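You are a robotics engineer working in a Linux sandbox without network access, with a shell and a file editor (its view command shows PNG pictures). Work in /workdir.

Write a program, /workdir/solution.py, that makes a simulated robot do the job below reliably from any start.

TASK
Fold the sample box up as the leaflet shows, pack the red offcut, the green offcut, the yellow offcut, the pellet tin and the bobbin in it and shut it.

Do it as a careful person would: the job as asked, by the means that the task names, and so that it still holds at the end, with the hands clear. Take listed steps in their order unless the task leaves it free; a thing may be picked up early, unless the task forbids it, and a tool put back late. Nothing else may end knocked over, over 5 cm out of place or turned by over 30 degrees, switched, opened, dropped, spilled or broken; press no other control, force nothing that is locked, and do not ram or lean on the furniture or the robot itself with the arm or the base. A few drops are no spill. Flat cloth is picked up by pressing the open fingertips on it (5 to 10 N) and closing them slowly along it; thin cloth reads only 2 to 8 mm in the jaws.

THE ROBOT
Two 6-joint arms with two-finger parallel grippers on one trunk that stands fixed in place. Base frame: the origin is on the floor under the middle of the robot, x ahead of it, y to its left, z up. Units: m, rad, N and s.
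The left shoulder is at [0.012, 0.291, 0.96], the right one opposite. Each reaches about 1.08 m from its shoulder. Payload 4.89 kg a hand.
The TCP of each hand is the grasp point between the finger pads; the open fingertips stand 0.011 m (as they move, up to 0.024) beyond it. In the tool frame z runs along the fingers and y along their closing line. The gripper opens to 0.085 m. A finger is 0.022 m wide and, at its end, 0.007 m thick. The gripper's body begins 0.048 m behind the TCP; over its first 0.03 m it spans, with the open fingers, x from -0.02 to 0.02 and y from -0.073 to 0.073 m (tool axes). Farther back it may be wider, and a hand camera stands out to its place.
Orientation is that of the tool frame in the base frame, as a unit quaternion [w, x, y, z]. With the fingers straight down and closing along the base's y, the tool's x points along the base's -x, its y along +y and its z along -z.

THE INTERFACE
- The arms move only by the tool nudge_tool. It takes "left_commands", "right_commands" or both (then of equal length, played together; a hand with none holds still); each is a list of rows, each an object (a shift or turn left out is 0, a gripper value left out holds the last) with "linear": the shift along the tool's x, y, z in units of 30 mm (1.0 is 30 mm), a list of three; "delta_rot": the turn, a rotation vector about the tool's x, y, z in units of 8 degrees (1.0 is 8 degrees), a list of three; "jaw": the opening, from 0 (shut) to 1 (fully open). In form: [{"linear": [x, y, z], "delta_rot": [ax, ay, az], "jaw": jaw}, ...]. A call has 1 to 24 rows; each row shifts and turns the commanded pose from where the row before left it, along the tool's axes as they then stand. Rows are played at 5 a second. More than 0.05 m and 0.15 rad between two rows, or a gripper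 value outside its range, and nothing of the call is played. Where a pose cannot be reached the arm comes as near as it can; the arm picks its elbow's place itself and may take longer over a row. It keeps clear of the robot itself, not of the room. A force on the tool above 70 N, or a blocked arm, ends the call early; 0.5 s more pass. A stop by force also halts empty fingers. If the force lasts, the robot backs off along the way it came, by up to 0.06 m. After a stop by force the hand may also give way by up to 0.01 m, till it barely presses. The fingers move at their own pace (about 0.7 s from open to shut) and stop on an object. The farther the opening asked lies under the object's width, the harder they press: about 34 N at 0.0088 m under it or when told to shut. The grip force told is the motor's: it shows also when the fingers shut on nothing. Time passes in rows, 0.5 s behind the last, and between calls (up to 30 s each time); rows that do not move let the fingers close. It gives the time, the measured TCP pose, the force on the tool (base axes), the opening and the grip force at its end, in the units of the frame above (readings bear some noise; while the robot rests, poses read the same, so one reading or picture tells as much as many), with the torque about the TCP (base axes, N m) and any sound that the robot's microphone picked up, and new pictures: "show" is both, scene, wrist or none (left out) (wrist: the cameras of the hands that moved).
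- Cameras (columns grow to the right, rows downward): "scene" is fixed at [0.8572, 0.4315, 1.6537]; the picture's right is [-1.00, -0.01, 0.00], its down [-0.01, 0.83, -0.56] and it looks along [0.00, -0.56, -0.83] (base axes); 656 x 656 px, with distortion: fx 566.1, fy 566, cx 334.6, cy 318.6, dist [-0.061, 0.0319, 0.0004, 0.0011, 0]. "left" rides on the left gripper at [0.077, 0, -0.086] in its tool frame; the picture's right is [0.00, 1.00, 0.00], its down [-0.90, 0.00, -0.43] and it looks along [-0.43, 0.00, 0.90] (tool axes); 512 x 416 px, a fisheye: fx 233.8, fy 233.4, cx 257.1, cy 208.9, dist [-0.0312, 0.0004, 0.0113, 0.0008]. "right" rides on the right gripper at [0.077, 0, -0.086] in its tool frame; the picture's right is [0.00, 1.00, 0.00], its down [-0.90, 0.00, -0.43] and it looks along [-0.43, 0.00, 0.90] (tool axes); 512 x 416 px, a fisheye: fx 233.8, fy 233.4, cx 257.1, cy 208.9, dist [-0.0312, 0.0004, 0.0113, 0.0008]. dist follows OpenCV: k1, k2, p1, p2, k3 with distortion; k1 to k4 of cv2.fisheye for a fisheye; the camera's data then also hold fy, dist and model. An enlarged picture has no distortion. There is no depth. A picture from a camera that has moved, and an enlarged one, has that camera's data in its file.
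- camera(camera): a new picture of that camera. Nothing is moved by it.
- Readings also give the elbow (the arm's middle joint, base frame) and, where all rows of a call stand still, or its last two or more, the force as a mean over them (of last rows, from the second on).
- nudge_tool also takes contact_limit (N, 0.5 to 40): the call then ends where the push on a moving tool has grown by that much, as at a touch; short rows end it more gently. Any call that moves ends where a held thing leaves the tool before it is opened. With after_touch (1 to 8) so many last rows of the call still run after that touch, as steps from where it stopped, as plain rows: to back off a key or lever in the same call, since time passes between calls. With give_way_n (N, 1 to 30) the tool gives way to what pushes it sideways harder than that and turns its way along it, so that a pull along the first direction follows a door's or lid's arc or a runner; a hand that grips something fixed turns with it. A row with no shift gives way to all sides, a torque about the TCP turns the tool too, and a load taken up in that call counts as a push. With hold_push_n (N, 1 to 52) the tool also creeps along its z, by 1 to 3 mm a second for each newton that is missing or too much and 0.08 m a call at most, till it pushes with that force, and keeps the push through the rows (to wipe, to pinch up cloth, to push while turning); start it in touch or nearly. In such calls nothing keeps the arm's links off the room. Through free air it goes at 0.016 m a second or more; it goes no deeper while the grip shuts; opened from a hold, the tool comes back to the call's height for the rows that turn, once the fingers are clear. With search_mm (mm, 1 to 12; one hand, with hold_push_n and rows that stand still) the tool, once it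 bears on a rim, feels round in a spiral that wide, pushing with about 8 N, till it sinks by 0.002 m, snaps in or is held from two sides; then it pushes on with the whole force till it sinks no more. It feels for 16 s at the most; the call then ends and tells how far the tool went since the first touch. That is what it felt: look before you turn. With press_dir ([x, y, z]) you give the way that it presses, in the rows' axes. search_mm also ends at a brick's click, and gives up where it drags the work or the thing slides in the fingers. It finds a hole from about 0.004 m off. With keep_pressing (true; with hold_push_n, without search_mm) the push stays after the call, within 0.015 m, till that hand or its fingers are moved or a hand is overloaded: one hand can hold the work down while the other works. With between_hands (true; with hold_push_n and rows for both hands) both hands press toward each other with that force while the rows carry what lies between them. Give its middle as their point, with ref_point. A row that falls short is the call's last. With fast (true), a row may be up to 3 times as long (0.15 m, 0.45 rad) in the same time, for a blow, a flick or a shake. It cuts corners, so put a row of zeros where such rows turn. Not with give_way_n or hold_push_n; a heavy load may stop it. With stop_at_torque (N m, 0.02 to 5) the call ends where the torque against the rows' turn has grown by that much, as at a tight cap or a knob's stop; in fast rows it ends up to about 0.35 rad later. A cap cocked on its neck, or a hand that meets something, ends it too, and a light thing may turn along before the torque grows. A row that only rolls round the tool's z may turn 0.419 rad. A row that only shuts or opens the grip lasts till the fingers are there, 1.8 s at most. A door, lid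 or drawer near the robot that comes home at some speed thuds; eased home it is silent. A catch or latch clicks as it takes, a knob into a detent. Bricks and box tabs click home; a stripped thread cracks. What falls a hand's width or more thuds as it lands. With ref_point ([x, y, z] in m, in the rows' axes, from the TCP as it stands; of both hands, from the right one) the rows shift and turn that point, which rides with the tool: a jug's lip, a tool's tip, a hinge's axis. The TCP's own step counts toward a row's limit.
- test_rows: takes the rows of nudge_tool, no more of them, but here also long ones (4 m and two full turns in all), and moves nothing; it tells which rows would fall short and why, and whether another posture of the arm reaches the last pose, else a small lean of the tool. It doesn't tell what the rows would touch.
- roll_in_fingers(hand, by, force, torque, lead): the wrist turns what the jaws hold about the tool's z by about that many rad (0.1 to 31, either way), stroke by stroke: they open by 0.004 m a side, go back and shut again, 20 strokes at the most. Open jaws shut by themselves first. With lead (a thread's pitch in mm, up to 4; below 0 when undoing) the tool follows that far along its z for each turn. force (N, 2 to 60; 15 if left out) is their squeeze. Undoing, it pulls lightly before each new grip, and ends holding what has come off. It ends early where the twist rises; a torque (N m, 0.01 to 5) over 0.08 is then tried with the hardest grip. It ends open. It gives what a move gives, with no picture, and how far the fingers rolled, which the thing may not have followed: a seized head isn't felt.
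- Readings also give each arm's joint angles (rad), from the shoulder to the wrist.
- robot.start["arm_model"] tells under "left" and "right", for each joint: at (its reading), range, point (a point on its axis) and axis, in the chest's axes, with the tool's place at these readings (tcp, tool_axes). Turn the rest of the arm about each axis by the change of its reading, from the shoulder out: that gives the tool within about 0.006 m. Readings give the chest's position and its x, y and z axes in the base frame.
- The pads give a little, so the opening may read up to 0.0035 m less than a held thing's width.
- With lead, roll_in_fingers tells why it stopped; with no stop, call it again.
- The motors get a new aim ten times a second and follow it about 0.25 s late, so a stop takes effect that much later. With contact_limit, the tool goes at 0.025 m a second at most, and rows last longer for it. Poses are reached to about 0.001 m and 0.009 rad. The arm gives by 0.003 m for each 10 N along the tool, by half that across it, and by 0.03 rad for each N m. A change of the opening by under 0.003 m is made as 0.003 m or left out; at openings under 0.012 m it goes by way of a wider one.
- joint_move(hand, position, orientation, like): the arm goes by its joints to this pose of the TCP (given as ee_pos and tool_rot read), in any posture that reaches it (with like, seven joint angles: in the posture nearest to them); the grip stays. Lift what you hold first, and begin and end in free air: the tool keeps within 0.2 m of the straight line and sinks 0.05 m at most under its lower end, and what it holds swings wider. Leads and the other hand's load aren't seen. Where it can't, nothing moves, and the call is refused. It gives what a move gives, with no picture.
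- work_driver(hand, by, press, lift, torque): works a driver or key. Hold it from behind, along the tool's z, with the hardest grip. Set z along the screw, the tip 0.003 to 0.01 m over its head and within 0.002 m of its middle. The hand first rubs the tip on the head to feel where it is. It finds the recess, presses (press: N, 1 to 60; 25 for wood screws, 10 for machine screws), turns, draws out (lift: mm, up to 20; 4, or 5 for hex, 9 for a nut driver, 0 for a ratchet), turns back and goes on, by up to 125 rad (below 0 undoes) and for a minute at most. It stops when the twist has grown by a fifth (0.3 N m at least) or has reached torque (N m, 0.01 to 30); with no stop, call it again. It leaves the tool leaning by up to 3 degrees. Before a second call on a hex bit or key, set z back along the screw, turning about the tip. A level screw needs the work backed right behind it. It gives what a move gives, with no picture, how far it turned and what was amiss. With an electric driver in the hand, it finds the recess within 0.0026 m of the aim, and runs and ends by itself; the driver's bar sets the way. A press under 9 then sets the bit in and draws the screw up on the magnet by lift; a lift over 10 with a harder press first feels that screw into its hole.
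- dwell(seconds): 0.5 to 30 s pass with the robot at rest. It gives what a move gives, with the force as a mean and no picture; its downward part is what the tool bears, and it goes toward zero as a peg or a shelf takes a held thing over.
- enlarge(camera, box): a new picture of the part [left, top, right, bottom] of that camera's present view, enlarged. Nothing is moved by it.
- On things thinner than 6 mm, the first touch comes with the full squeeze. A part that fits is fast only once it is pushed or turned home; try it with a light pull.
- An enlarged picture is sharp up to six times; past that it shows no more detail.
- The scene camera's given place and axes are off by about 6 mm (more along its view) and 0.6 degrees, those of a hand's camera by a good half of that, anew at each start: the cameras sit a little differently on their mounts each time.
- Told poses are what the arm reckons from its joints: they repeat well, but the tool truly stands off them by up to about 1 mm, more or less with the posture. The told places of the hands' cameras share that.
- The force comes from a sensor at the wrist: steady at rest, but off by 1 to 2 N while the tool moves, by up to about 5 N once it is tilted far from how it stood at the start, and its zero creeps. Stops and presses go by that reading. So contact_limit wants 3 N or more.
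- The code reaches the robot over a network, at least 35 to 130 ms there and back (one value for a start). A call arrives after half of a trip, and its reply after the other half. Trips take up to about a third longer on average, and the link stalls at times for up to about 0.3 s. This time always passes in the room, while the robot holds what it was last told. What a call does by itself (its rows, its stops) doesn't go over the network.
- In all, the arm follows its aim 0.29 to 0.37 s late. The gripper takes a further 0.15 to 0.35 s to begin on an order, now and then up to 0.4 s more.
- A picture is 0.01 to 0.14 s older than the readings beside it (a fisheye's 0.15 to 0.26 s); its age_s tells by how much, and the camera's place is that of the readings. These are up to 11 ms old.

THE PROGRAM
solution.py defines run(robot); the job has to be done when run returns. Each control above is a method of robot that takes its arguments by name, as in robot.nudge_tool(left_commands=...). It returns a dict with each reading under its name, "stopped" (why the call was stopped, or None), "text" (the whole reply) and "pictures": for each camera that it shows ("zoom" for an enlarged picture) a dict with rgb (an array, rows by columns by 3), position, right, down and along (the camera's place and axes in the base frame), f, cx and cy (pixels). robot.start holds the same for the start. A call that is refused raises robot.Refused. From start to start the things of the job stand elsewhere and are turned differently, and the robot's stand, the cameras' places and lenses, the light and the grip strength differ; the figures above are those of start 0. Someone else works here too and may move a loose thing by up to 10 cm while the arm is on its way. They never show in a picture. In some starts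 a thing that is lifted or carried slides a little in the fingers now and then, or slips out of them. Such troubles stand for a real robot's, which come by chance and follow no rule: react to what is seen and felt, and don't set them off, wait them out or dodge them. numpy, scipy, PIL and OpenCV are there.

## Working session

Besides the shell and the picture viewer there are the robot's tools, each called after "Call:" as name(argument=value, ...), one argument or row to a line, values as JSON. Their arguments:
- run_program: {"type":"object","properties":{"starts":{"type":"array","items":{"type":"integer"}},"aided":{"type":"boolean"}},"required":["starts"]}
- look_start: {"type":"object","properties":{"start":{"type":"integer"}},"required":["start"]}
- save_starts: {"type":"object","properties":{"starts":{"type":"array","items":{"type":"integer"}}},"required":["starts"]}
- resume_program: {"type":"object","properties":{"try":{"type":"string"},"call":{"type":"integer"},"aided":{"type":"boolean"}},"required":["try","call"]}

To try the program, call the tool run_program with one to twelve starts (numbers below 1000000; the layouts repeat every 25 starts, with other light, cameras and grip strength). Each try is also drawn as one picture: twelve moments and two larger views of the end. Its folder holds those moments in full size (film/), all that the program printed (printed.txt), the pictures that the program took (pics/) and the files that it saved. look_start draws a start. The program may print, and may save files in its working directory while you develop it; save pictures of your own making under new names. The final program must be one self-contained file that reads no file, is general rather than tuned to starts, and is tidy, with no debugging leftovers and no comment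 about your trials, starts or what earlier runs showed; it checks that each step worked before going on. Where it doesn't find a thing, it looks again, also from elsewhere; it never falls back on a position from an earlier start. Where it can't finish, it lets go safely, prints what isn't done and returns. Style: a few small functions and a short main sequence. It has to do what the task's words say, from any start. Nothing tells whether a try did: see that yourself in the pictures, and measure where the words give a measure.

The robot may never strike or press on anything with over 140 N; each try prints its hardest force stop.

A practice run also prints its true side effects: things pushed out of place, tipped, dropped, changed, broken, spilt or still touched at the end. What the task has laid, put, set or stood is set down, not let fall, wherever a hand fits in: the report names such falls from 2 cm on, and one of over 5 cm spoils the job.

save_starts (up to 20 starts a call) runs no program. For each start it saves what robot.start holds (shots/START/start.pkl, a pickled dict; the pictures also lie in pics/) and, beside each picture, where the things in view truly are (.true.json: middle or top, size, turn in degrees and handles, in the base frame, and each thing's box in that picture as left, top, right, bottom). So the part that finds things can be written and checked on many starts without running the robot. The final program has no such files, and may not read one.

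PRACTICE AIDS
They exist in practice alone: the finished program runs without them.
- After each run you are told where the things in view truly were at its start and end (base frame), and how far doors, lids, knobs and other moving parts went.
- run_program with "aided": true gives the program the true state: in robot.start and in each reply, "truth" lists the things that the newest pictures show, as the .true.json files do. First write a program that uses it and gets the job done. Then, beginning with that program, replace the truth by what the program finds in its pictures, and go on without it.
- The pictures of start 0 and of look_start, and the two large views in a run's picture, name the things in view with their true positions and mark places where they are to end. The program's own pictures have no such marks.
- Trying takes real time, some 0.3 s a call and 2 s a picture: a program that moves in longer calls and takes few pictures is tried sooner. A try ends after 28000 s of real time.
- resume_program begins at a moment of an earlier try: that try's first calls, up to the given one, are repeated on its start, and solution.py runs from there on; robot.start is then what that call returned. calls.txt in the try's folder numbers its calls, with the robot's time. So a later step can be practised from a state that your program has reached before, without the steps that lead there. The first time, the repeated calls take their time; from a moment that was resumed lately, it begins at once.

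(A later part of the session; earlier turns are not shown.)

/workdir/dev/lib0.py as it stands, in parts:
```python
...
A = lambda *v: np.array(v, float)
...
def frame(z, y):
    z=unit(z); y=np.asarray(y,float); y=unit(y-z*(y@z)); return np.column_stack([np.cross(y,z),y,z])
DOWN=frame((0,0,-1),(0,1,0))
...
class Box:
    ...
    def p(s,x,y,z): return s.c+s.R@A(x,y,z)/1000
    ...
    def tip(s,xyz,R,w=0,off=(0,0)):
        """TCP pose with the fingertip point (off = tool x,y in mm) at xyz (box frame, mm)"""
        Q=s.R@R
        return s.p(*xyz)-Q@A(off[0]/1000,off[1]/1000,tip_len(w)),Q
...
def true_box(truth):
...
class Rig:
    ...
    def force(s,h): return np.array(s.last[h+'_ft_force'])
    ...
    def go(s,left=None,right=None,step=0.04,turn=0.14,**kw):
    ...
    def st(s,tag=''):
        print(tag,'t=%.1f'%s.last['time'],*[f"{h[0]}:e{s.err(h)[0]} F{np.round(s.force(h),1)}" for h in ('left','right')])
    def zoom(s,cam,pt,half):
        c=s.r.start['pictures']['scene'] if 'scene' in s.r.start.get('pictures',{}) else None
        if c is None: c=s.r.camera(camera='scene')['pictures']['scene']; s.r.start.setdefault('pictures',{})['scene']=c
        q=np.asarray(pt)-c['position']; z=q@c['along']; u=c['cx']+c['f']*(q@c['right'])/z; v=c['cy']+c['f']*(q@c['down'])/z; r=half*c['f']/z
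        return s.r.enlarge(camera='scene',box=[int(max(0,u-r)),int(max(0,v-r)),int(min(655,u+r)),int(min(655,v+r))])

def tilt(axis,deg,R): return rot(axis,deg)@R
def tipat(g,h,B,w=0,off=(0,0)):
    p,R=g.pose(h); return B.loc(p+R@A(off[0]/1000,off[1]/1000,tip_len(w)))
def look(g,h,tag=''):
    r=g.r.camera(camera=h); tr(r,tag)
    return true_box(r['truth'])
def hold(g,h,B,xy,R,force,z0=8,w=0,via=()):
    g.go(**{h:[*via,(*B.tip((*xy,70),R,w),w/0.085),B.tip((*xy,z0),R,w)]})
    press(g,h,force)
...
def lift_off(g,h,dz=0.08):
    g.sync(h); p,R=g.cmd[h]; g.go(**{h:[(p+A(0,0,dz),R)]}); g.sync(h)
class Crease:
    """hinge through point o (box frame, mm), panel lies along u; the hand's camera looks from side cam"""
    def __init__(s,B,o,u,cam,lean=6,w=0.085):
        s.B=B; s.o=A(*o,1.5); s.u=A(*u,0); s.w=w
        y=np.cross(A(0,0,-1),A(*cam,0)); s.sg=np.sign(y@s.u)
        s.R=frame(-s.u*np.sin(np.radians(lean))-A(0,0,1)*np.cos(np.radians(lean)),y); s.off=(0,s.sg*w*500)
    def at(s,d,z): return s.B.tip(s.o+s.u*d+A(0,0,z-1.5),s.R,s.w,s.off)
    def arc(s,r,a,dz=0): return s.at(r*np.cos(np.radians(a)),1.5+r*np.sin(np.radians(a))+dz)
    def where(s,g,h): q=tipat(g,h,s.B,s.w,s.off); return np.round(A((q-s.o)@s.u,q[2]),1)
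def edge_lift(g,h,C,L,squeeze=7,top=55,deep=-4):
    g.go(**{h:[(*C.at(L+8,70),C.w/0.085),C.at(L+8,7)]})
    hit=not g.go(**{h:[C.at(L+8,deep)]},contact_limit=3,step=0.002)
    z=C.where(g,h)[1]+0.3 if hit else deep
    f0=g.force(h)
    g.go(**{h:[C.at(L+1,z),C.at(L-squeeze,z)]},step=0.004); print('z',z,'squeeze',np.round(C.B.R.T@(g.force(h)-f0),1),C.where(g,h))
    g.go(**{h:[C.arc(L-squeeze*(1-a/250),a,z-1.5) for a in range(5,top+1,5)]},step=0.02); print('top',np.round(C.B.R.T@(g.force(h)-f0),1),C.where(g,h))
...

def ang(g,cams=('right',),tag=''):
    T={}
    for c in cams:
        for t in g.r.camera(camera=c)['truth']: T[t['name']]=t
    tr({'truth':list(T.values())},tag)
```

Call:
resume_program(
  try="023_start6",
  call=48,
  aided=true,
)

```text
start 6: the program ran to its end; ended at 119 s after 20 calls; force stops 0; side effects: lot box is still touched; picture: runs/026_start6/film.png
truly, at the start (base frame, m): sample box middle [0.72, -0.067, 0.741], turned 6.0 degrees; red offcut middle [0.86, -0.315, 0.752], turned 91.0 degrees; sample box inside top [0.72, -0.065, 0.743], turned 6.0 degrees; green offcut middle [0.988, -0.199, 0.752], turned -66.0 degrees; yellow offcut middle [0.872, -0.437, 0.752], turned -87.0 degrees; pellet tin middle [1.072, -0.335, 0.755], turned 130.0 degrees; bobbin middle [0.903, 0.484, 0.755], turned 98.0 degrees; sample box left lid wing middle [0.591, 0.13, 0.741], turned to 0.0 degrees (shut 90.0, open 0.0); sample box left back ear middle [0.593, 0.025, 0.741], turned to 0.0 degrees (shut 90.0, open 0.0); sample box lid middle [0.697, 0.139, 0.741], turned to 0.0 degrees (shut 90.0, open 0.0); sample box back wall middle [0.708, 0.039, 0.741], turned to -0.0 degrees (shut 90.0, open 0.0); sample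 box inner wall middle [0.738, -0.227, 0.741], turned to -0.0 degrees (shut 90.0, open 0.0); sample box left side middle [0.605, -0.08, 0.741], turned to 0.0 degrees (shut 90.0, open 0.0); sample box lid flap middle [0.686, 0.235, 0.741], turned to 0.0 degrees (shut 90.0, open 0.0); sample box left front ear middle [0.617, -0.187, 0.741], turned to -0.0 degrees (shut 90.0, open 0.0); sample box wall top middle [0.735, -0.2, 0.741], turned to -0.0 degrees (shut 90.0, open 0.0)
truly, at the end (base frame, m): sample box middle [0.724, -0.066, 0.741], turned 7.0 degrees; red offcut middle [0.86, -0.315, 0.752], turned 91.0 degrees; sample box inside top [0.724, -0.064, 0.743], turned 7.0 degrees; green offcut middle [0.988, -0.199, 0.752], turned -66.0 degrees; yellow offcut middle [0.872, -0.437, 0.752], turned -87.0 degrees; pellet tin middle [1.072, -0.335, 0.755], turned 130.0 degrees; bobbin middle [0.903, 0.484, 0.755], turned 98.0 degrees; sample box back wall middle [0.711, 0.04, 0.742], turned to 0.6 degrees (shut 90.0, open 0.0); sample box inner wall middle [0.742, -0.201, 0.777], turned to 3.3 degrees (shut 90.0, open 0.0); sample box left back ear middle [0.612, 0.027, 0.764], turned to -1.3 degrees (shut 90.0, open 0.0); sample box right back ear middle [0.81, 0.052, 0.764], turned to -1.2 degrees (shut 90.0, open 0.0); sample box wall top middle [0.741, -0.196, 0.75], turned to 70.2 degrees (shut 90.0, open 0.0); sample box left front ear middle [0.663, -0.156, 0.774], turned to 81.8 degrees (shut 90.0, open 0.0); sample box right front ear middle [0.806, -0.138, 0.774], turned to 82.4 degrees (shut 90.0, open 0.0); sample box front wall middle [0.738, -0.171, 0.744], turned to 6.1 degrees (shut 90.0, open 0.0); sample box left side middle [0.626, -0.078,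 0.765], turned to 71.1 degrees (shut 90.0, open 0.0)
truly, parts that move: sample box left lid wing turns from 90 (shut) to 0 (open) degrees: 0 at the start, 0 to 0 on the way, 0 at the end; sample box left back ear turns from 90 (shut) to 0 (open) degrees: 0 at the start, -1.3 to 0 on the way, -1.3 at the end; sample box lid turns from 90 (shut) to 0 (open) degrees: 0 at the start, -0.7 to 0 on the way, -0.7 at the end; sample box back wall turns from 90 (shut) to 0 (open) degrees: -0 at the start, -0 to 0.6 on the way, 0.6 at the end; sample box inner wall turns from 90 (shut) to 0 (open) degrees: -0 at the start, -0 to 15.3 on the way, 3.3 at the end; sample box left side turns from 90 (shut) to 0 (open) degrees: 0 at the start, 0 to 71.1 on the way, 71.1 at the end; sample box lid flap turns from 90 (shut) to 0 (open) degrees: 0 at the start, 0 to 0 on the way, 0 at the end; sample box left front ear turns from 90 (shut) to 0 (open) degrees: -0 at the start, -0 to 91.7 on the way, 81.8 at the end
50 [-0.8 -8.8  4.6] [83.1 40.5]
    box[0.724, -0.066, 0.741] y7.0 t0 iw=15 lfe=82 ls=71 rfe=82 wt=36
    box[0.724, -0.066, 0.741] y7.0 t0 iw=2 lfe=82 ls=71 rfe=82 wt=14
42 [-0.1 -4.4  0.7] [63.3 56.3]
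    box[0.724, -0.066, 0.741] y7.0 t0 fw=19 iw=14 lfe=82 ls=71 rfe=82 wt=40
(44, 56) [-0.3 -4.1  1.5] [45.6 57.2]
    box[0.724, -0.066, 0.741] y7.0 t0 fw=16 iw=14 lfe=82 ls=71 rfe=82 wt=64
(28, 56) [ 0.9 -4.2  1.1] [29.1 56.6]
    box[0.724, -0.066, 0.741] y7.0 t0 fw=20 iw=13 lfe=82 ls=71 rfe=82 wt=83
(14, 52) [-0.3 -3.9  1. ] [15.7 52.3]
    box[0.724, -0.066, 0.741] y7.0 t0 fw=22 iw=13 lfe=82 ls=71 rfe=82 wt=100
(1, 42) [ 0.1 -3.4  1.5] [ 1.8 43. ]
    box[0.724, -0.066, 0.741] y7.0 t0 fw=18 iw=11 lfe=92 ls=71 rfe=92 wt=123
   rest box[0.724, -0.066, 0.741] y7.0 t0 fw=6 iw=3 lfe=82 ls=71 rfe=82 wt=70
```

```bash
cd /workdir && python3 - <<'EOF'
s=open('dev/lib0.py').read()
old=s[s.index('class Crease'):s.index('def edge_lift')]
new='''class Crease:
    """hinge through point o (box frame, mm), panel lies along u; the hand's camera looks from side cam"""
    def __init__(s,B,o,u,cam,lean=4,w=0.085):
        s.B=B; s.o=A(*o,1.5); s.u=A(*u,0); s.w=w; s.lean=lean
        s.y=np.cross(A(0,0,-1),A(*cam,0)); s.sg=np.sign(s.y@s.u); s.off=(0,s.sg*w*500)
    def at(s,d,z,lean=None,w=None,inner=False):
        lean=np.radians(s.lean if lean is None else lean); w=s.w if w is None else w
        R=frame(-s.u*np.sin(lean)-A(0,0,1)*np.cos(lean),s.y)
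        return (*s.B.tip(s.o+s.u*d+A(0,0,z-1.5),R,w,(0,s.sg*w*500*(-1 if inner else 1))),w/0.085)
    def arc(s,r,a,dz=0,**k): return s.at(r*np.cos(np.radians(a)),1.5+r*np.sin(np.radians(a))+dz,**k)
    def where(s,g,h): q=tipat(g,h,s.B,s.w,s.off); return np.round(A((q-s.o)@s.u,q[2]),1)
'''
s=s.replace(old,new)
open('dev/lib0.py','w').write(s)
EOF
cat > dev/e3.py <<'EOF'
def run(robot):
    g=Rig(robot); g.jaw['left']=0; h='right'
    B=Box((0.7244,-0.0660),7.0)
    C=Crease(B,(0,-81.5),(0,-1),(-1,0),lean=4); L=103.5
    D=Crease(B,(0,-130),(0,-1),(-1,0),lean=4); M=55
    f0=A(0,0,0)
    def rep(t): print(t,np.round(C.B.R.T@(g.force(h)-f0),1),C.where(g,h))
    g.cmd[h]=C.at(L+6,3)[:2]
    g.go(**{h:[D.at(M-4,3)]+[D.arc(M-7-a/8,a,-1.5,lean=4+a/4) for a in range(8,65,8)]},step=0.008); rep(64); look(g,h)
    g.go(right=[C.at(60,20,20),C.at(53,2,20),C.at(49,2,20)],step=0.008); rep('down'); look(g,h)
    for a0,a1 in ((10,30),(40,60),(70,90)):
        g.go(right=[C.arc(48-a/7,a,lean=20) for a in range(a0,a1+1,10)],step=0.006); rep(a1); ang(g)
    g.go(right=[g.cmd[h]]*15); g.zoom('scene',B.p(0,-60,30),0.17)
    g.go(right=[C.at(20,35,20),C.at(45,35),C.at(55,50),C.at(55,110)],step=0.02)
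    B=look(g,h,'rest'); g.zoom('scene',B.p(0,-60,30),0.17)
EOF
cat dev/lib0.py dev/e3.py > solution.py; sed -n 48,56p runs/026_start6/calls.txt
```

```text
48 96.7 s nudge_tool
49 100.3 s nudge_tool
50 100.4 s camera
51 102.9 s nudge_tool
52 103.0 s camera
53 107.3 s nudge_tool
54 107.5 s camera
55 108.8 s nudge_tool
56 108.9 s camera
```

Call:
resume_program(
  try="026_start6",
  call=52,
  aided=true,
)

```text
start 6: the program ran to its end; ended at 121 s after 16 calls; force stops 0; side effects: lot box is still touched; picture: runs/027_start6/film.png
truly, at the start (base frame, m): sample box middle [0.72, -0.067, 0.741], turned 6.0 degrees; red offcut middle [0.86, -0.315, 0.752], turned 91.0 degrees; sample box inside top [0.72, -0.065, 0.743], turned 6.0 degrees; green offcut middle [0.988, -0.199, 0.752], turned -66.0 degrees; yellow offcut middle [0.872, -0.437, 0.752], turned -87.0 degrees; pellet tin middle [1.072, -0.335, 0.755], turned 130.0 degrees; bobbin middle [0.903, 0.484, 0.755], turned 98.0 degrees; sample box left lid wing middle [0.591, 0.13, 0.741], turned to 0.0 degrees (shut 90.0, open 0.0); sample box left back ear middle [0.593, 0.025, 0.741], turned to 0.0 degrees (shut 90.0, open 0.0); sample box lid middle [0.697, 0.139, 0.741], turned to 0.0 degrees (shut 90.0, open 0.0); sample box back wall middle [0.708, 0.039, 0.741], turned to -0.0 degrees (shut 90.0, open 0.0); sample box inner wall middle [0.738, -0.227, 0.741], turned to -0.0 degrees (shut 90.0, open 0.0); sample box left side middle [0.605, -0.08, 0.741], turned to 0.0 degrees (shut 90.0, open 0.0); sample box lid flap middle [0.686, 0.235, 0.741], turned to 0.0 degrees (shut 90.0, open 0.0); sample box left front ear middle [0.617, -0.187, 0.741], turned to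 -0.0 degrees (shut 90.0, open 0.0); sample box wall top middle [0.735, -0.2, 0.741], turned to -0.0 degrees (shut 90.0, open 0.0)
truly, at the end (base frame, m): sample box middle [0.724, -0.065, 0.741], turned 7.0 degrees; red offcut middle [0.86, -0.315, 0.752], turned 91.0 degrees; sample box inside top [0.724, -0.063, 0.743], turned 7.0 degrees; green offcut middle [0.988, -0.199, 0.752], turned -66.0 degrees; yellow offcut middle [0.872, -0.437, 0.752], turned -87.0 degrees; pellet tin middle [1.072, -0.335, 0.755], turned 130.0 degrees; bobbin middle [0.903, 0.484, 0.755], turned 98.0 degrees; sample box back wall middle [0.711, 0.04, 0.742], turned to 0.6 degrees (shut 90.0, open 0.0); sample box inner wall middle [0.738, -0.175, 0.809], turned to 0.5 degrees (shut 90.0, open 0.0); sample box wall top middle [0.738, -0.178, 0.782], turned to 48.0 degrees (shut 90.0, open 0.0); sample box front wall middle [0.737, -0.162, 0.76], turned to 48.4 degrees (shut 90.0, open 0.0); sample box left back ear middle [0.612, 0.027, 0.764], turned to -1.3 degrees (shut 90.0, open 0.0); sample box right back ear middle [0.81, 0.052, 0.764], turned to -1.2 degrees (shut 90.0, open 0.0); sample box left front ear middle [0.664, -0.156, 0.774], turned to 81.8 degrees (shut 90.0, open 0.0); sample box right front ear middle [0.805, -0.138, 0.774], turned to 82.4 degrees (shut 90.0, open 0.0); sample box left side middle [0.626, -0.077, 0.765], turned to 72.2 degrees (shut 90.0, open 0.0)
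truly, parts that move: sample box left lid wing turns from 90 (shut) to 0 (open) degrees: 0 at the start, 0 to 0 on the way, 0 at the end; sample box left back ear turns from 90 (shut) to 0 (open) degrees: 0 at the start, -1.3 to 0 on the way, -1.3 at the end; sample box lid turns from 90 (shut) to 0 (open) degrees: 0 at the start, -0.7 to 0 on the way, -0.7 at the end; sample box back wall turns from 90 (shut) to 0 (open) degrees: -0 at the start, -0 to 0.6 on the way, 0.6 at the end; sample box inner wall turns from 90 (shut) to 0 (open) degrees: -0 at the start, -0.1 to 15.3 on the way, 0.5 at the end; sample box left side turns from 90 (shut) to 0 (open) degrees: 0 at the start, 0 to 72.2 on the way, 72.2 at the end; sample box lid flap turns from 90 (shut) to 0 (open) degrees: 0 at the start, 0 to 0 on the way, 0 at the end; sample box left front ear turns from 90 (shut) to 0 (open) degrees: -0 at the start, -0 to 118.2 on the way, 81.8 at the end
64 [ 0.  -5.5  1.9] [67.8 37.4]
    box[0.724, -0.066, 0.741] y7.0 t0 fw=11 iw=14 lfe=82 ls=71 rfe=82 wt=38
down [-1.1 -9.9 11. ] [53.7  7.3]
    box[0.724, -0.066, 0.741] y7.0 t0 iw=13 lfe=82 ls=71 rfe=82 wt=60
30 [  0.1 -17.    6.5] [44.8 27.3]
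    box[0.724, -0.065, 0.741] y7.0 t0 fw=22 iw=6 lfe=82 ls=71 rfe=82 wt=66
60 [ -0.8 -14.2  13.1] [25.9 43.2]
    box[0.724, -0.065, 0.741] y7.0 t0 fw=47 iw=4 lfe=82 ls=71 rfe=82 wt=91
90 [-0.2 -3.5 11.5] [ 1.4 42.4]
    box[0.724, -0.065, 0.741] y7.0 t0 fw=94 lfe=118 rfe=118 rs=72 wt=59
   rest box[0.724, -0.065, 0.741] y7.0 t0 fw=48 lfe=82 ls=72 rfe=82 wt=48
```

```bash
cd /workdir && cat > dev/e4.py <<'EOF'
def run(robot):
    g=Rig(robot); g.jaw['left']=0; h='right'
    B=look(g,h)
    C=Crease(B,(0,-81.5),(0,-1),(-1,0),lean=0)
    f0=g.force(h)
    def rep(t): print(t,np.round(C.B.R.T@(g.force(h)-f0),1),np.round(tipat(g,h,B,g.last[h+'_grip_width']),1),g.last[h+'_grip_width'],g.last[h+'_grip_force'])
    I=lambda d,z,w: C.at(d,z,w=w/1000,inner=True)
    g.go(right=[I(62,110,60),I(62,62,60)])
    for p in [(10,64,60),(-20,62,60),(-30,52,60),(-32,38,60),(-30,30,38),(-24,20,30),(-16,18,20),(-10,18,13),(-7,18,7)]:
        g.go(right=[I(*p)],step=0.008); rep(p); ang(g)
        if p[0] in (-32,-7): g.zoom('scene',B.p(0,-60,30),0.17)
    g.go(right=[I(-15,18,24)]*2+[I(-15,100,24)],step=0.02)
    B=look(g,h,'rest'); g.zoom('scene',B.p(0,-60,30),0.17)
EOF
cat dev/lib0.py dev/e4.py > solution.py; tail -1 runs/027_start6/calls.txt
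```

```text
68 120.8 s enlarge
```

Call:
resume_program(
  try="027_start6",
  call=68,
  aided=true,
)

```text
start 6: the program ran to its end; ended at 149 s after 26 calls; force stops 0; side effects: lot box is still touched; lot box inner is still touched; picture: runs/028_start6/film.png
truly, at the start (base frame, m): sample box middle [0.72, -0.067, 0.741], turned 6.0 degrees; red offcut middle [0.86, -0.315, 0.752], turned 91.0 degrees; sample box inside top [0.72, -0.065, 0.743], turned 6.0 degrees; green offcut middle [0.988, -0.199, 0.752], turned -66.0 degrees; yellow offcut middle [0.872, -0.437, 0.752], turned -87.0 degrees; pellet tin middle [1.072, -0.335, 0.755], turned 130.0 degrees; bobbin middle [0.903, 0.484, 0.755], turned 98.0 degrees; sample box left lid wing middle [0.591, 0.13, 0.741], turned to 0.0 degrees (shut 90.0, open 0.0); sample box left back ear middle [0.593, 0.025, 0.741], turned to 0.0 degrees (shut 90.0, open 0.0); sample box lid middle [0.697, 0.139, 0.741], turned to 0.0 degrees (shut 90.0, open 0.0); sample box back wall middle [0.708, 0.039, 0.741], turned to -0.0 degrees (shut 90.0, open 0.0); sample box inner wall middle [0.738, -0.227, 0.741], turned to -0.0 degrees (shut 90.0, open 0.0); sample box left side middle [0.605, -0.08, 0.741], turned to 0.0 degrees (shut 90.0, open 0.0); sample box lid flap middle [0.686, 0.235, 0.741], turned to 0.0 degrees (shut 90.0, open 0.0); sample box left front ear middle [0.617, -0.187, 0.741], turned to -0.0 degrees (shut 90.0, open 0.0); sample box wall top middle [0.735, -0.2, 0.741], turned to -0.0 degrees (shut 90.0, open 0.0)
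truly, at the end (base frame, m): sample box middle [0.724, -0.065, 0.741], turned 7.0 degrees; red offcut middle [0.86, -0.315, 0.752], turned 91.0 degrees; sample box inside top [0.724, -0.064, 0.743], turned 7.0 degrees; green offcut middle [0.988, -0.199, 0.752], turned -66.0 degrees; yellow offcut middle [0.872, -0.437, 0.752], turned -87.0 degrees; pellet tin middle [1.072, -0.335, 0.755], turned 130.0 degrees; bobbin middle [0.903, 0.484, 0.755], turned 98.0 degrees; sample box inner wall middle [0.733, -0.133, 0.808], turned to 3.9 degrees (shut 90.0, open 0.0); sample box wall top middle [0.736, -0.154, 0.792], turned to 62.1 degrees (shut 90.0, open 0.0); sample box back wall middle [0.711, 0.04, 0.742], turned to 0.7 degrees (shut 90.0, open 0.0); sample box front wall middle [0.735, -0.152, 0.766], turned to 77.0 degrees (shut 90.0, open 0.0); sample box left front ear middle [0.667, -0.153, 0.772], turned to 86.3 degrees (shut 90.0, open 0.0); sample box right front ear middle [0.801, -0.136, 0.771], turned to 86.3 degrees (shut 90.0, open 0.0); sample box left back ear middle [0.615, 0.027, 0.765], turned to -1.3 degrees (shut 90.0, open 0.0); sample box right back ear middle [0.807, 0.052, 0.765], turned to -1.1 degrees (shut 90.0, open 0.0); sample box left side middle [0.629, -0.077, 0.766], turned to 78.0 degrees (shut 90.0, open 0.0)
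truly, parts that move: sample box left lid wing turns from 90 (shut) to 0 (open) degrees: 0 at the start, 0 to 0 on the way, 0 at the end; sample box left back ear turns from 90 (shut) to 0 (open) degrees: 0 at the start, -1.3 to 0 on the way, -1.3 at the end; sample box lid turns from 90 (shut) to 0 (open) degrees: 0 at the start, 0 to 0 on the way, 0 at the end; sample box back wall turns from 90 (shut) to 0 (open) degrees: -0 at the start, -0 to 0.7 on the way, 0.7 at the end; sample box inner wall turns from 90 (shut) to 0 (open) degrees: -0 at the start, -0.1 to 13.6 on the way, 3.9 at the end; sample box left side turns from 90 (shut) to 0 (open) degrees: 0 at the start, 0 to 87 on the way, 78 at the end; sample box lid flap turns from 90 (shut) to 0 (open) degrees: 0 at the start, 0 to 0 on the way, 0 at the end; sample box left front ear turns from 90 (shut) to 0 (open) degrees: -0 at the start, -0 to 118.2 on the way, 86.3 at the end
    box[0.724, -0.065, 0.741] y7.0 t0 fw=48 lfe=82 ls=72 rfe=82 wt=48
(10, 64, 60) [ 0.3 -1.5  0.9] [   0.4 -122.7   63.9] 0.0601 0.1
    box[0.724, -0.065, 0.741] y7.0 t0 fw=71 iw=3 lfe=83 ls=72 rfe=83 wt=57
(-20, 62, 60) [-1.  -2.1  0.9] [  0.5 -93.   62.3] 0.0605 0.0
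    box[0.724, -0.065, 0.741] y7.0 t0 fw=92 iw=3 lfe=109 ls=74 rfe=109 wt=53
(-30, 52, 60) [-1.6 -0.   4.7] [  0.2 -82.3  54.1] 0.0624 1.3
    box[0.724, -0.065, 0.741] y7.0 t0 fw=92 iw=4 lfe=112 ls=78 rfe=112 wt=64
(-32, 38, 60) [-0.9 -0.2  4.6] [  0.7 -79.7  40.8] 0.0647 0.8
    box[0.724, -0.065, 0.741] y7.0 t0 fw=82 iw=8 lfe=104 ls=83 rfe=104 wt=79
(-30, 30, 38) [ 0.6 -1.6  6.8] [  0.7 -71.2  33. ] 0.0424 3.4
    box[0.724, -0.065, 0.741] y7.0 t0 fw=86 iw=7 lfe=105 ls=84 rfe=105 wt=77
(-24, 20, 30) [-2.3  1.  13.4] [  1.1 -72.9  27.4] 0.0416 9.1
    box[0.724, -0.065, 0.741] y7.0 t0 fw=86 iw=10 lfe=104 ls=85 rfe=104 wt=78
(-16, 18, 20) [-1.8  0.3 13.3] [  1.3 -75.5  26.1] 0.042 8.7
    box[0.724, -0.065, 0.741] y7.0 t0 fw=82 iw=10 lfe=100 ls=86 rfe=99 wt=83
(-10, 18, 13) [-2.2  0.3 12.7] [  1.1 -78.5  25.6] 0.042 8.4
    box[0.724, -0.065, 0.741] y7.0 t0 fw=78 iw=11 lfe=96 ls=87 rfe=95 wt=86
(-7, 18, 7) [-2.1 -1.5 12.3] [  1.1 -79.4  25.3] 0.042 9.1
    box[0.724, -0.065, 0.741] y7.0 t0 fw=78 iw=11 lfe=95 ls=87 rfe=95 wt=87
STOP stopped in row 6 (right hand): the held thing left the tool; the comma
   rest box[0.724, -0.065, 0.741] y7.0 t0 fw=75 iw=4 lfe=86 ls=78 rfe=86 wt=62
```

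```bash
cd /workdir && ls runs/028_start6/pics | grep png | tail -16 | tr '\n' ' '; cat dev/sheet.py
```

```text
091_zoom.png 092_right.png 096_right.png 098_right.png 100_right.png 102_right.png 103_scene.png 104_zoom.png 106_right.png 108_right.png 110_right.png 112_right.png 115_right.png 116_zoom.png 119_right.png 120_zoom.png import sys,glob,cv2,numpy as np
# usage: sheet.py run cols size [pattern/indices...]
d=sorted(glob.glob(f'/workdir/runs/{int(sys.argv[1]):03d}_*'))[0]; cols=int(sys.argv[2]); S=int(sys.argv[3])
fs=[f for f in sorted(glob.glob(d+'/pics/*.png')) if not f.split('/')[-1].startswith('000')]
if len(sys.argv)>4:
    sel=[]
    for a in sys.argv[4:]:
        if a[0].isdigit() and ':' in a or a.startswith(':') or a.startswith('-'):
            lo,hi=(a.split(':')+[''])[:2]; sel+=fs[int(lo) if lo else None:int(hi) if hi else None]
        else: sel+=[f for f in fs if a in f.split('/')[-1]]
    fs=sel
ims=[]
for f in fs:
    im=cv2.imread(f); k=S/max(im.shape[:2]); im=cv2.resize(im,None,fx=k,fy=k,interpolation=cv2.INTER_AREA)[:S,:S]
    g=np.clip((im/255.)**0.8*255*1.1,0,255).astype(np.uint8)
    im=cv2.copyMakeBorder(g,0,S-im.shape[0],0,S-im.shape[1],0); cv2.putText(im,f.split('/')[-1][:-4],(3,14),0,0.5,(0,255,255),1); ims.append(im)
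while len(ims)%cols: ims.append(np.zeros((S,S,3),np.uint8))
cv2.imwrite('/workdir/pics/sheet.png',np.vstack([np.hstack(ims[i:i+cols]) for i in range(0,len(ims),cols)]))
print(len(fs),'pictures')
```

```bash
cd /workdir && python3 dev/sheet.py 28 3 560 098_ 102_ 104_ 106_ 115_ 116_
```

```text
6 pictures
```

View /workdir/pics/sheet.png

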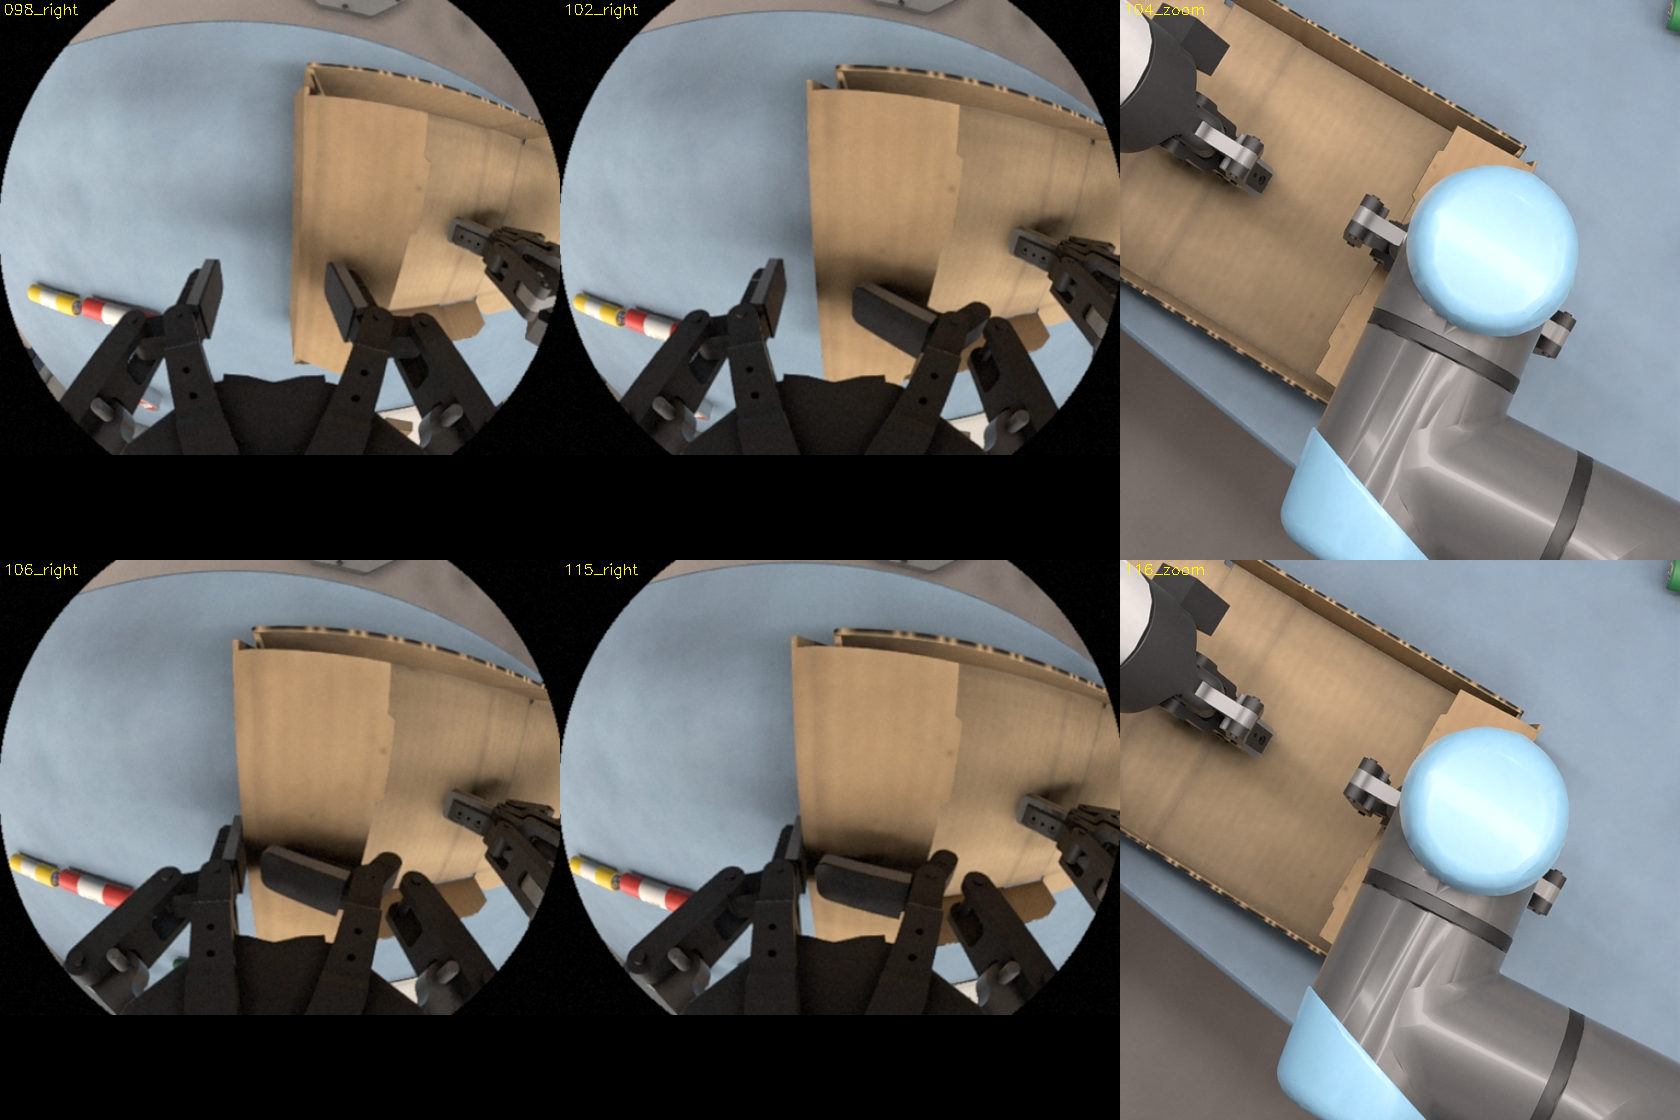

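```bash
cd /workdir && cat > dev/e4.py <<'EOF'
def run(robot):
    g=Rig(robot); g.jaw['left']=0; h='right'
    B=look(g,h)
    C=Crease(B,(0,-81.5),(0,-1),(-1,0),lean=0,w=0)
    f0=g.force(h)
    def rep(t): print(t,np.round(C.B.R.T@(g.force(h)-f0),1),C.where(g,h))
    g.go(right=[C.at(62,110)]*3+[C.at(62,62)])
    g.go(right=[C.at(-15,63)],step=0.015)
    for p in [(-35,58,0),(-42,45,-3),(-44,32,-6),(-39,20,-10),(-28,13,-14),(-18,11,-15),(-11,11,-15)]:
        g.go(right=[C.at(*p)],step=0.008); rep(p); ang(g)
        if p[0] in (-39,-11): g.zoom('scene',B.p(0,-60,30),0.17)
    g.go(right=[g.cmd[h]]*20)
    g.go(right=[C.at(-35,15,-10),C.at(-65,25,0),C.at(-65,100,0)],step=0.015)
    B=look(g,h,'rest'); g.zoom('scene',B.p(0,-60,30),0.17)
EOF
cat dev/lib0.py dev/e4.py > solution.py
```

```text
(no output)
```

Call:
resume_program(
  try="027_start6",
  call=68,
  aided=true,
)

```text
start 6: the program ran to its end; ended at 143 s after 24 calls; force stops 5, the hardest at 86 N; side effects: lot box is still touched; lot box inner is still touched; picture: runs/029_start6/film.png
truly, at the start (base frame, m): sample box middle [0.72, -0.067, 0.741], turned 6.0 degrees; red offcut middle [0.86, -0.315, 0.752], turned 91.0 degrees; sample box inside top [0.72, -0.065, 0.743], turned 6.0 degrees; green offcut middle [0.988, -0.199, 0.752], turned -66.0 degrees; yellow offcut middle [0.872, -0.437, 0.752], turned -87.0 degrees; pellet tin middle [1.072, -0.335, 0.755], turned 130.0 degrees; bobbin middle [0.903, 0.484, 0.755], turned 98.0 degrees; sample box left lid wing middle [0.591, 0.13, 0.741], turned to 0.0 degrees (shut 90.0, open 0.0); sample box left back ear middle [0.593, 0.025, 0.741], turned to 0.0 degrees (shut 90.0, open 0.0); sample box lid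 middle [0.697, 0.139, 0.741], turned to 0.0 degrees (shut 90.0, open 0.0); sample box back wall middle [0.708, 0.039, 0.741], turned to -0.0 degrees (shut 90.0, open 0.0); sample box inner wall middle [0.738, -0.227, 0.741], turned to -0.0 degrees (shut 90.0, open 0.0); sample box left side middle [0.605, -0.08, 0.741], turned to 0.0 degrees (shut 90.0, open 0.0); sample box lid flap middle [0.686, 0.235, 0.741], turned to 0.0 degrees (shut 90.0, open 0.0); sample box left front ear middle [0.617, -0.187, 0.741], turned to -0.0 degrees (shut 90.0, open 0.0); sample box wall top middle [0.735, -0.2, 0.741], turned to -0.0 degrees (shut 90.0, open 0.0)
truly, at the end (base frame, m): sample box middle [0.728, -0.067, 0.741], turned 7.0 degrees; red offcut middle [0.86, -0.315, 0.752], turned 91.0 degrees; sample box inside top [0.728, -0.065, 0.743], turned 7.0 degrees; green offcut middle [0.988, -0.199, 0.752], turned -66.0 degrees; yellow offcut middle [0.872, -0.437, 0.752], turned -87.0 degrees; pellet tin middle [1.072, -0.335, 0.755], turned 130.0 degrees; bobbin middle [0.903, 0.484, 0.755], turned 98.0 degrees; sample box inner wall middle [0.735, -0.119, 0.789], turned to 16.6 degrees (shut 90.0, open 0.0); sample box back wall middle [0.715, 0.038, 0.742], turned to 0.1 degrees (shut 90.0, open 0.0); sample box wall top middle [0.739, -0.146, 0.791], turned to 81.7 degrees (shut 90.0, open 0.0); sample box front wall middle [0.739, -0.149, 0.766], turned to 88.4 degrees (shut 90.0, open 0.0); sample box right front ear middle [0.801, -0.124, 0.766], turned to 116.0 degrees (shut 90.0, open 0.0); sample box left front ear middle [0.671, -0.138, 0.765], turned to 121.8 degrees (shut 90.0, open 0.0); sample box left back ear middle [0.624, 0.026, 0.766], turned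 to -1.2 degrees (shut 90.0, open 0.0); sample box right back ear middle [0.806, 0.05, 0.766], turned to -1.1 degrees (shut 90.0, open 0.0); sample box right side middle [0.819, -0.055, 0.766], turned to 90.5 degrees (shut 90.0, open 0.0)
truly, parts that move: sample box left lid wing turns from 90 (shut) to 0 (open) degrees: 0 at the start, 0 to 0 on the way, 0 at the end; sample box left back ear turns from 90 (shut) to 0 (open) degrees: 0 at the start, -1.3 to 0 on the way, -1.2 at the end; sample box lid turns from 90 (shut) to 0 (open) degrees: 0 at the start, 0 to 0 on the way, 0 at the end; sample box back wall turns from 90 (shut) to 0 (open) degrees: -0 at the start, -0 to 0.6 on the way, 0.1 at the end; sample box inner wall turns from 90 (shut) to 0 (open) degrees: -0 at the start, -0 to 17.7 on the way, 16.6 at the end; sample box left side turns from 90 (shut) to 0 (open) degrees: 0 at the start, 0 to 80.1 on the way, 80.1 at the end; sample box lid flap turns from 90 (shut) to 0 (open) degrees: 0 at the start, 0 to 0 on the way, 0 at the end; sample box left front ear turns from 90 (shut) to 0 (open) degrees: -0 at the start, -0 to 125.6 on the way, 121.8 at the end
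    box[0.724, -0.065, 0.741] y7.0 t0 fw=48 lfe=82 ls=72 rfe=82 wt=48
(-35, 58, 0) [ -0.9 -12.    9.9] [-29.8  62. ]
    box[0.724, -0.065, 0.741] y7.0 t0 fw=96 iw=8 lfe=119 ls=77 rfe=121 wt=58
OFF right (array([ 2.4, -9.7, 14.7]), 1.62) 
(-42, 45, -3) [ -9.5 -25.5  31.3] [-31.4  59.8]
    box[0.724, -0.065, 0.741] y7.0 t0 fw=96 iw=12 lfe=122 ls=78 rfe=124 wt=58
OFF right (array([ 2.5, -9.9, 25.9]), 2.09) 
(-44, 32, -6) [-12.6 -29.6  55.1] [-33.  58.]
    box[0.725, -0.064, 0.741] y7.0 t0 fw=96 iw=15 lfe=123 ls=79 rfe=125 wt=59
STOP stopped in row 2 (right hand): the force on the tool passed its limit 
(-39, 20, -10) [-2.2 -0.9  8.3] [-33.9  59. ]
    box[0.726, -0.063, 0.741] y7.0 t0 fw=94 iw=8 lfe=122 ls=80 rfe=123 wt=66
STOP stopped in row 6 (right hand): the force on the tool passed its limit 
(-28, 13, -14) [-2.3 -1.6  7.4] [-34.1  57.8]
    box[0.726, -0.063, 0.741] y7.0 t0 fw=94 iw=15 lfe=123 rfe=124 rs=81 wt=65
STOP stopped in row 6 (right hand): the force on the tool passed its limit 
(-18, 11, -15) [-2.9  0.6  5.5] [-31.7  50.7]
    box[0.727, -0.064, 0.741] y7.0 t0 fw=90 iw=16 lfe=126 rfe=124 rs=91 wt=80
STOP stopped in row 6 (right hand): the force on the tool passed its limit 
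(-11, 11, -15) [ 0.9 10.3 34.1] [-25.6  49.6]
    box[0.728, -0.068, 0.741] y7.0 t0 fw=89 iw=17 lfe=124 rfe=120 rs=91 wt=81
STOP stopped in row 5 (right hand): the force on the tool passed its limit 
   rest box[0.728, -0.067, 0.741] y7.0 t0 fw=88 iw=17 lfe=122 rfe=116 rs=90 wt=82
```

```bash
cd /workdir && python3 - <<'EOF'
s=open('dev/lib0.py').read()
old=s[s.index('def edge_lift'):s.index('def ang(')]
new='''def pry(g,h,C,L,top=50,d0=0):
    at=lambda r,a: C.at(d0+r*np.cos(np.radians(a)),1.5+r*np.sin(np.radians(a)))
    g.go(**{h:[C.at(d0+L+8,70),C.at(d0+L+8,7)]}); f0=g.force(h)
    g.go(**{h:[C.at(d0+L+8,-2.5),C.at(d0+L+1,-2.5),C.at(d0+L-7,-2.5)]+[at(L-7,a) for a in range(0,top+1,5)]},step=0.005)
    print('pry',np.round(C.B.R.T@(g.force(h)-f0),1),C.where(g,h))
    g.go(**{h:[at(L,top-8),at(L+6,top-20),C.at(d0+L+6,3)]},step=0.01)
def side(g,h,C):
    pry(g,h,C,49.2)
    g.go(**{h:[C.at(45,4),C.at(41,9),C.at(34,14),C.at(19,22),C.at(4,29),C.at(-10,33),C.arc(37,115)]},step=0.012)
    g.go(**{h:[C.arc(37,a) for a in range(118,166,3)]},contact_limit=5); d,z=C.where(g,h); print('limit',d,z)
    g.go(**{h:[C.at(d-3,z-3)]*22}); g.st('over'); ang(g,(h,),'held')
    g.go(**{h:[C.at(-5,33),C.at(22,33),C.at(22,75)]},step=0.012)
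def ear(g,h,B,sx,sy,z=9,wait=10):
    R=frame((0,0,-1),np.cross(A(0,0,-1),A(0,sy,0)))
    P=lambda a,b,zz=z: B.tip((sx*(93-a),sy*(78+b),zz),R)
    g.go(**{h:[(*P(-32,38,75),0),P(-32,38)]})
    g.go(**{h:[P(-10,38),P(10,40),P(28,34),P(42,18),P(48,0),P(47,-20),P(42,-32)]+[P(42,-32)]*wait},step=0.015); ang(g,(h,),'bent')
    g.go(**{h:[P(56,-34),P(56,-34,75)]},step=0.02)
'''
s=s.replace(old,new)
open('dev/lib0.py','w').write(s)
EOF
cat > dev/e5.py <<'EOF'
def run(robot):
    g=Rig(robot); B=true_box(robot.start['truth'])
    hold(g,'left',B,(0,38),tilt((1,0,0),-35,DOWN),40)
    for sx in (-1,1):
        C=Crease(B,(sx*91.3,-25),(sx,0),(0,-1)); g.go(right=[C.at(60,120)])
        side(g,'right',C); B=look(g,'right','side')
    for sx in (1,-1):
        ear(g,'right',B,sx,-1); B=look(g,'right','ear')
    lift_off(g,'left',0.1); g.go(left=[B.tip((0,150,150),DOWN)])
    hold(g,'right',B,(0,-38),tilt((1,0,0),35,DOWN),20)
    for sx in (1,-1):
        ear(g,'left',B,sx,1); B=look(g,'left','ear')
    lift_off(g,'right',0.1); g.go(right=[B.tip((0,-150,150),DOWN)])
    hold(g,'left',B,(0,55),tilt((1,0,0),-35,DOWN),40); B=look(g,'right','end')
EOF
cat dev/lib0.py dev/e5.py > solution.py
```

```text
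(no output)
```

Call:
run_program(
  starts=[6],
  aided=true,
)

```text
start 6: the program ran to its end; ended at 109 s after 51 calls; force stops 0; side effects: lot box is still touched; picture: runs/030_start6/film.png
truly, at the start (base frame, m): sample box middle [0.72, -0.067, 0.741], turned 6.0 degrees; red offcut middle [0.86, -0.315, 0.752], turned 91.0 degrees; sample box inside top [0.72, -0.065, 0.743], turned 6.0 degrees; green offcut middle [0.988, -0.199, 0.752], turned -66.0 degrees; yellow offcut middle [0.872, -0.437, 0.752], turned -87.0 degrees; pellet tin middle [1.072, -0.335, 0.755], turned 130.0 degrees; bobbin middle [0.903, 0.484, 0.755], turned 98.0 degrees; sample box left lid wing middle [0.591, 0.13, 0.741], turned to 0.0 degrees (shut 90.0, open 0.0); sample box left back ear middle [0.593, 0.025, 0.741], turned to 0.0 degrees (shut 90.0, open 0.0); sample box lid middle [0.697, 0.139, 0.741], turned to 0.0 degrees (shut 90.0, open 0.0); sample box back wall middle [0.708, 0.039, 0.741], turned to -0.0 degrees (shut 90.0, open 0.0); sample box inner wall middle [0.738, -0.227, 0.741], turned to -0.0 degrees (shut 90.0, open 0.0); sample box left side middle [0.605, -0.08, 0.741], turned to 0.0 degrees (shut 90.0, open 0.0); sample box lid flap middle [0.686, 0.235, 0.741], turned to 0.0 degrees (shut 90.0, open 0.0); sample box left front ear middle [0.617, -0.187, 0.741], turned to -0.0 degrees (shut 90.0, open 0.0); sample box wall top middle [0.735, -0.2, 0.741], turned to -0.0 degrees (shut 90.0, open 0.0)
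truly, at the end (base frame, m): sample box middle [0.724, -0.066, 0.741], turned 5.0 degrees; red offcut middle [0.86, -0.315, 0.752], turned 91.0 degrees; sample box inside top [0.723, -0.064, 0.743], turned 5.0 degrees; green offcut middle [0.988, -0.199, 0.752], turned -66.0 degrees; yellow offcut middle [0.872, -0.437, 0.752], turned -87.0 degrees; pellet tin middle [1.072, -0.335, 0.755], turned 130.0 degrees; bobbin middle [0.903, 0.484, 0.755], turned 98.0 degrees; sample box back wall middle [0.715, 0.04, 0.741], turned to 0.3 degrees (shut 90.0, open 0.0); sample box right back ear middle [0.789, 0.023, 0.772], turned to 78.6 degrees (shut 90.0, open 0.0); sample box left back ear middle [0.645, 0.012, 0.772], turned to 78.9 degrees (shut 90.0, open 0.0); sample box right side middle [0.822, -0.058, 0.765], turned to 73.8 degrees (shut 90.0, open 0.0); sample box left side middle [0.626, -0.073, 0.765], turned to 74.2 degrees (shut 90.0, open 0.0); sample box lid middle [0.707, 0.141, 0.742], turned to -0.2 degrees (shut 90.0, open 0.0); sample box right front ear middle [0.8, -0.138, 0.773], turned to 89.1 degrees (shut 90.0, open 0.0); sample box left front ear middle [0.66, -0.151, 0.773], turned to 86.9 degrees (shut 90.0, open 0.0); sample box inner wall middle [0.736, -0.227, 0.742], turned to 0.2 degrees (shut 90.0, open 0.0)
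truly, parts that move: sample box left lid wing turns from 90 (shut) to 0 (open) degrees: 0 at the start, 0 to 0 on the way, -0 at the end; sample box left back ear turns from 90 (shut) to 0 (open) degrees: 0 at the start, -4.5 to 143 on the way, 78.9 at the end; sample box lid turns from 90 (shut) to 0 (open) degrees: 0 at the start, -0.5 to 0 on the way, -0.2 at the end; sample box back wall turns from 90 (shut) to 0 (open) degrees: -0 at the start, -0 to 0.5 on the way, 0.3 at the end; sample box inner wall turns from 90 (shut) to 0 (open) degrees: -0 at the start, -0 to 0.2 on the way, 0.2 at the end; sample box left side turns from 90 (shut) to 0 (open) degrees: 0 at the start, 0 to 136.7 on the way, 74.2 at the end; sample box lid flap turns from 90 (shut) to 0 (open) degrees: 0 at the start, 0 to 0 on the way, 0 at the end; sample box left front ear turns from 90 (shut) to 0 (open) degrees: -0 at the start, -4.5 to 156.7 on the way, 86.9 at the end
pry [-7.7 -2.9  1.3] [29.2 34.8]
STOP stopped in row 12 (right hand): the force on the tool changed by as mu
limit -28.9 27.5
over t=26.8 l:e[ 4.1  0.6 -0.2] F[ 3.4  1.8 40.2] r:e[-1.   0.4  1.2] F[-4.9  0.6  4.5]
   held box[0.725, -0.066, 0.741] y7.0 t0 lbe=-4 lfe=-4 ls=137
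   side box[0.725, -0.066, 0.741] y7.0 t0 ls=79
pry [ 8.3 -1.9  2.3] [29.7 36.9]
STOP stopped in row 11 (right hand): the force on the tool changed by as mu
limit -26.6 29.1
over t=49.8 l:e[ 2.6  0.  -0.1] F[-2.   2.1 41.4] r:e[ 1.  -0.6  0.9] F[ 4.9 -2.3  3.4]
   held box[0.723, -0.067, 0.741] y7.0 t0 ls=79 rbe=-4 rfe=-4 rs=137
   side box[0.723, -0.067, 0.741] y7.0 t0 ls=79 rs=79
   bent box[0.717, -0.067, 0.741] y3.0 t0 ls=79 rfe=161 rs=94
   ear box[0.717, -0.067, 0.741] y3.0 t0 ls=79 rfe=89 rs=71
   bent box[0.723, -0.066, 0.741] y5.0 t0 lfe=157 ls=91 rs=71
   ear box[0.723, -0.066, 0.741] y5.0 t0 lfe=87 ls=71 rfe=89 rs=71
OFF left (array([ -3. ,  -2.7, -20.1]), 1.14) 
   bent box[0.723, -0.065, 0.741] y5.0 t0 lfe=87 ls=71 rbe=142 rfe=89 rs=78
   ear box[0.723, -0.065, 0.741] y5.0 t0 lfe=87 ls=71 rbe=79 rfe=89 rs=74
   bent box[0.723, -0.065, 0.741] y5.0 t0 lbe=143 lfe=87 ls=79 rfe=89 rs=74
   ear box[0.723, -0.065, 0.741] y5.0 t0 lbe=79 lfe=87 ls=74 rfe=89 rs=74
   end box[0.724, -0.066, 0.741] y5.0 t0 lbe=79 lfe=87 ls=74 rbe=79 rfe=89 rs=74
```

```bash
cd /workdir && cat > dev/e6.py <<'EOF'
def run(robot):
    g=Rig(robot); g.jaw['left']=0; h='right'
    B=look(g,h)
    C=Crease(B,(0,-81.5),(0,-1),(-1,0))
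    f0=g.force(h)
    def rep(t): print(t,np.round(C.B.R.T@(g.force(h)-f0),1),C.where(g,h),g.last[h+'_grip_width'])
    pry(g,h,C,55,d0=48.5)
    D=lambda r,a,lean: C.at(48.5+r*np.cos(np.radians(a)),r*np.sin(np.radians(a)),lean)
    g.go(right=[D(51,3,4)]+[D(48-a/8,a,4+a/6) for a in range(8,65,8)]+[C.at(52,33,15),C.at(42,31,15)]+[C.at(42,31,15)]*5,step=0.008); rep('hook'); ang(g)
    g.go(right=[C.at(62,28,25),C.at(64,14,38),C.at(58,6,40)],step=0.008); rep('down'); ang(g)
    g.go(right=[C.at(50,6,40)]+[C.arc(49,a,lean=40) for a in range(10,51,8)],step=0.006); rep(50); ang(g)
    g.go(right=[C.arc(47,60,lean=40),C.arc(43,70,lean=40),C.arc(38,80,lean=40),C.at(4,22,40)],step=0.006); rep(85); ang(g)
    g.zoom('scene',B.p(0,-60,30),0.17)
    def U(r,b,lean,dl):
        d,z=-1-r*np.cos(np.radians(b)),50-r*np.sin(np.radians(b)); w=(dl-d)/np.cos(np.radians(lean))
        return C.at(d,z,lean,w=min(w,85)/1000,inner=True)
    for seg in ([(54,-20,40,4),(53,-10,38,4),(53,0,35,4)],[(52,10,31,4),(50,20,26,3)],[(47,30,21,3),(44,40,16,2)],[(41,50,11,2),(38,60,7,1.5)],[(36,70,3,1.5),(35,78,0,1)]):
        g.go(right=[U(*p) for p in seg],step=0.004); rep(seg[-1]); ang(g)
    g.go(right=[C.at(-1,17,0,w=0.005)]*4); rep('pinch'); print(g.last['text'][-300:]); ang(g)
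    g.go(right=[C.at(8,17,0,w=0.023)]*4+[C.at(8,100,0,w=0.023)],step=0.02)
    B=look(g,h,'rest'); g.zoom('scene',B.p(0,-60,30),0.17)
EOF
cat dev/lib0.py dev/e6.py > solution.py
```

```text
(no output)
```

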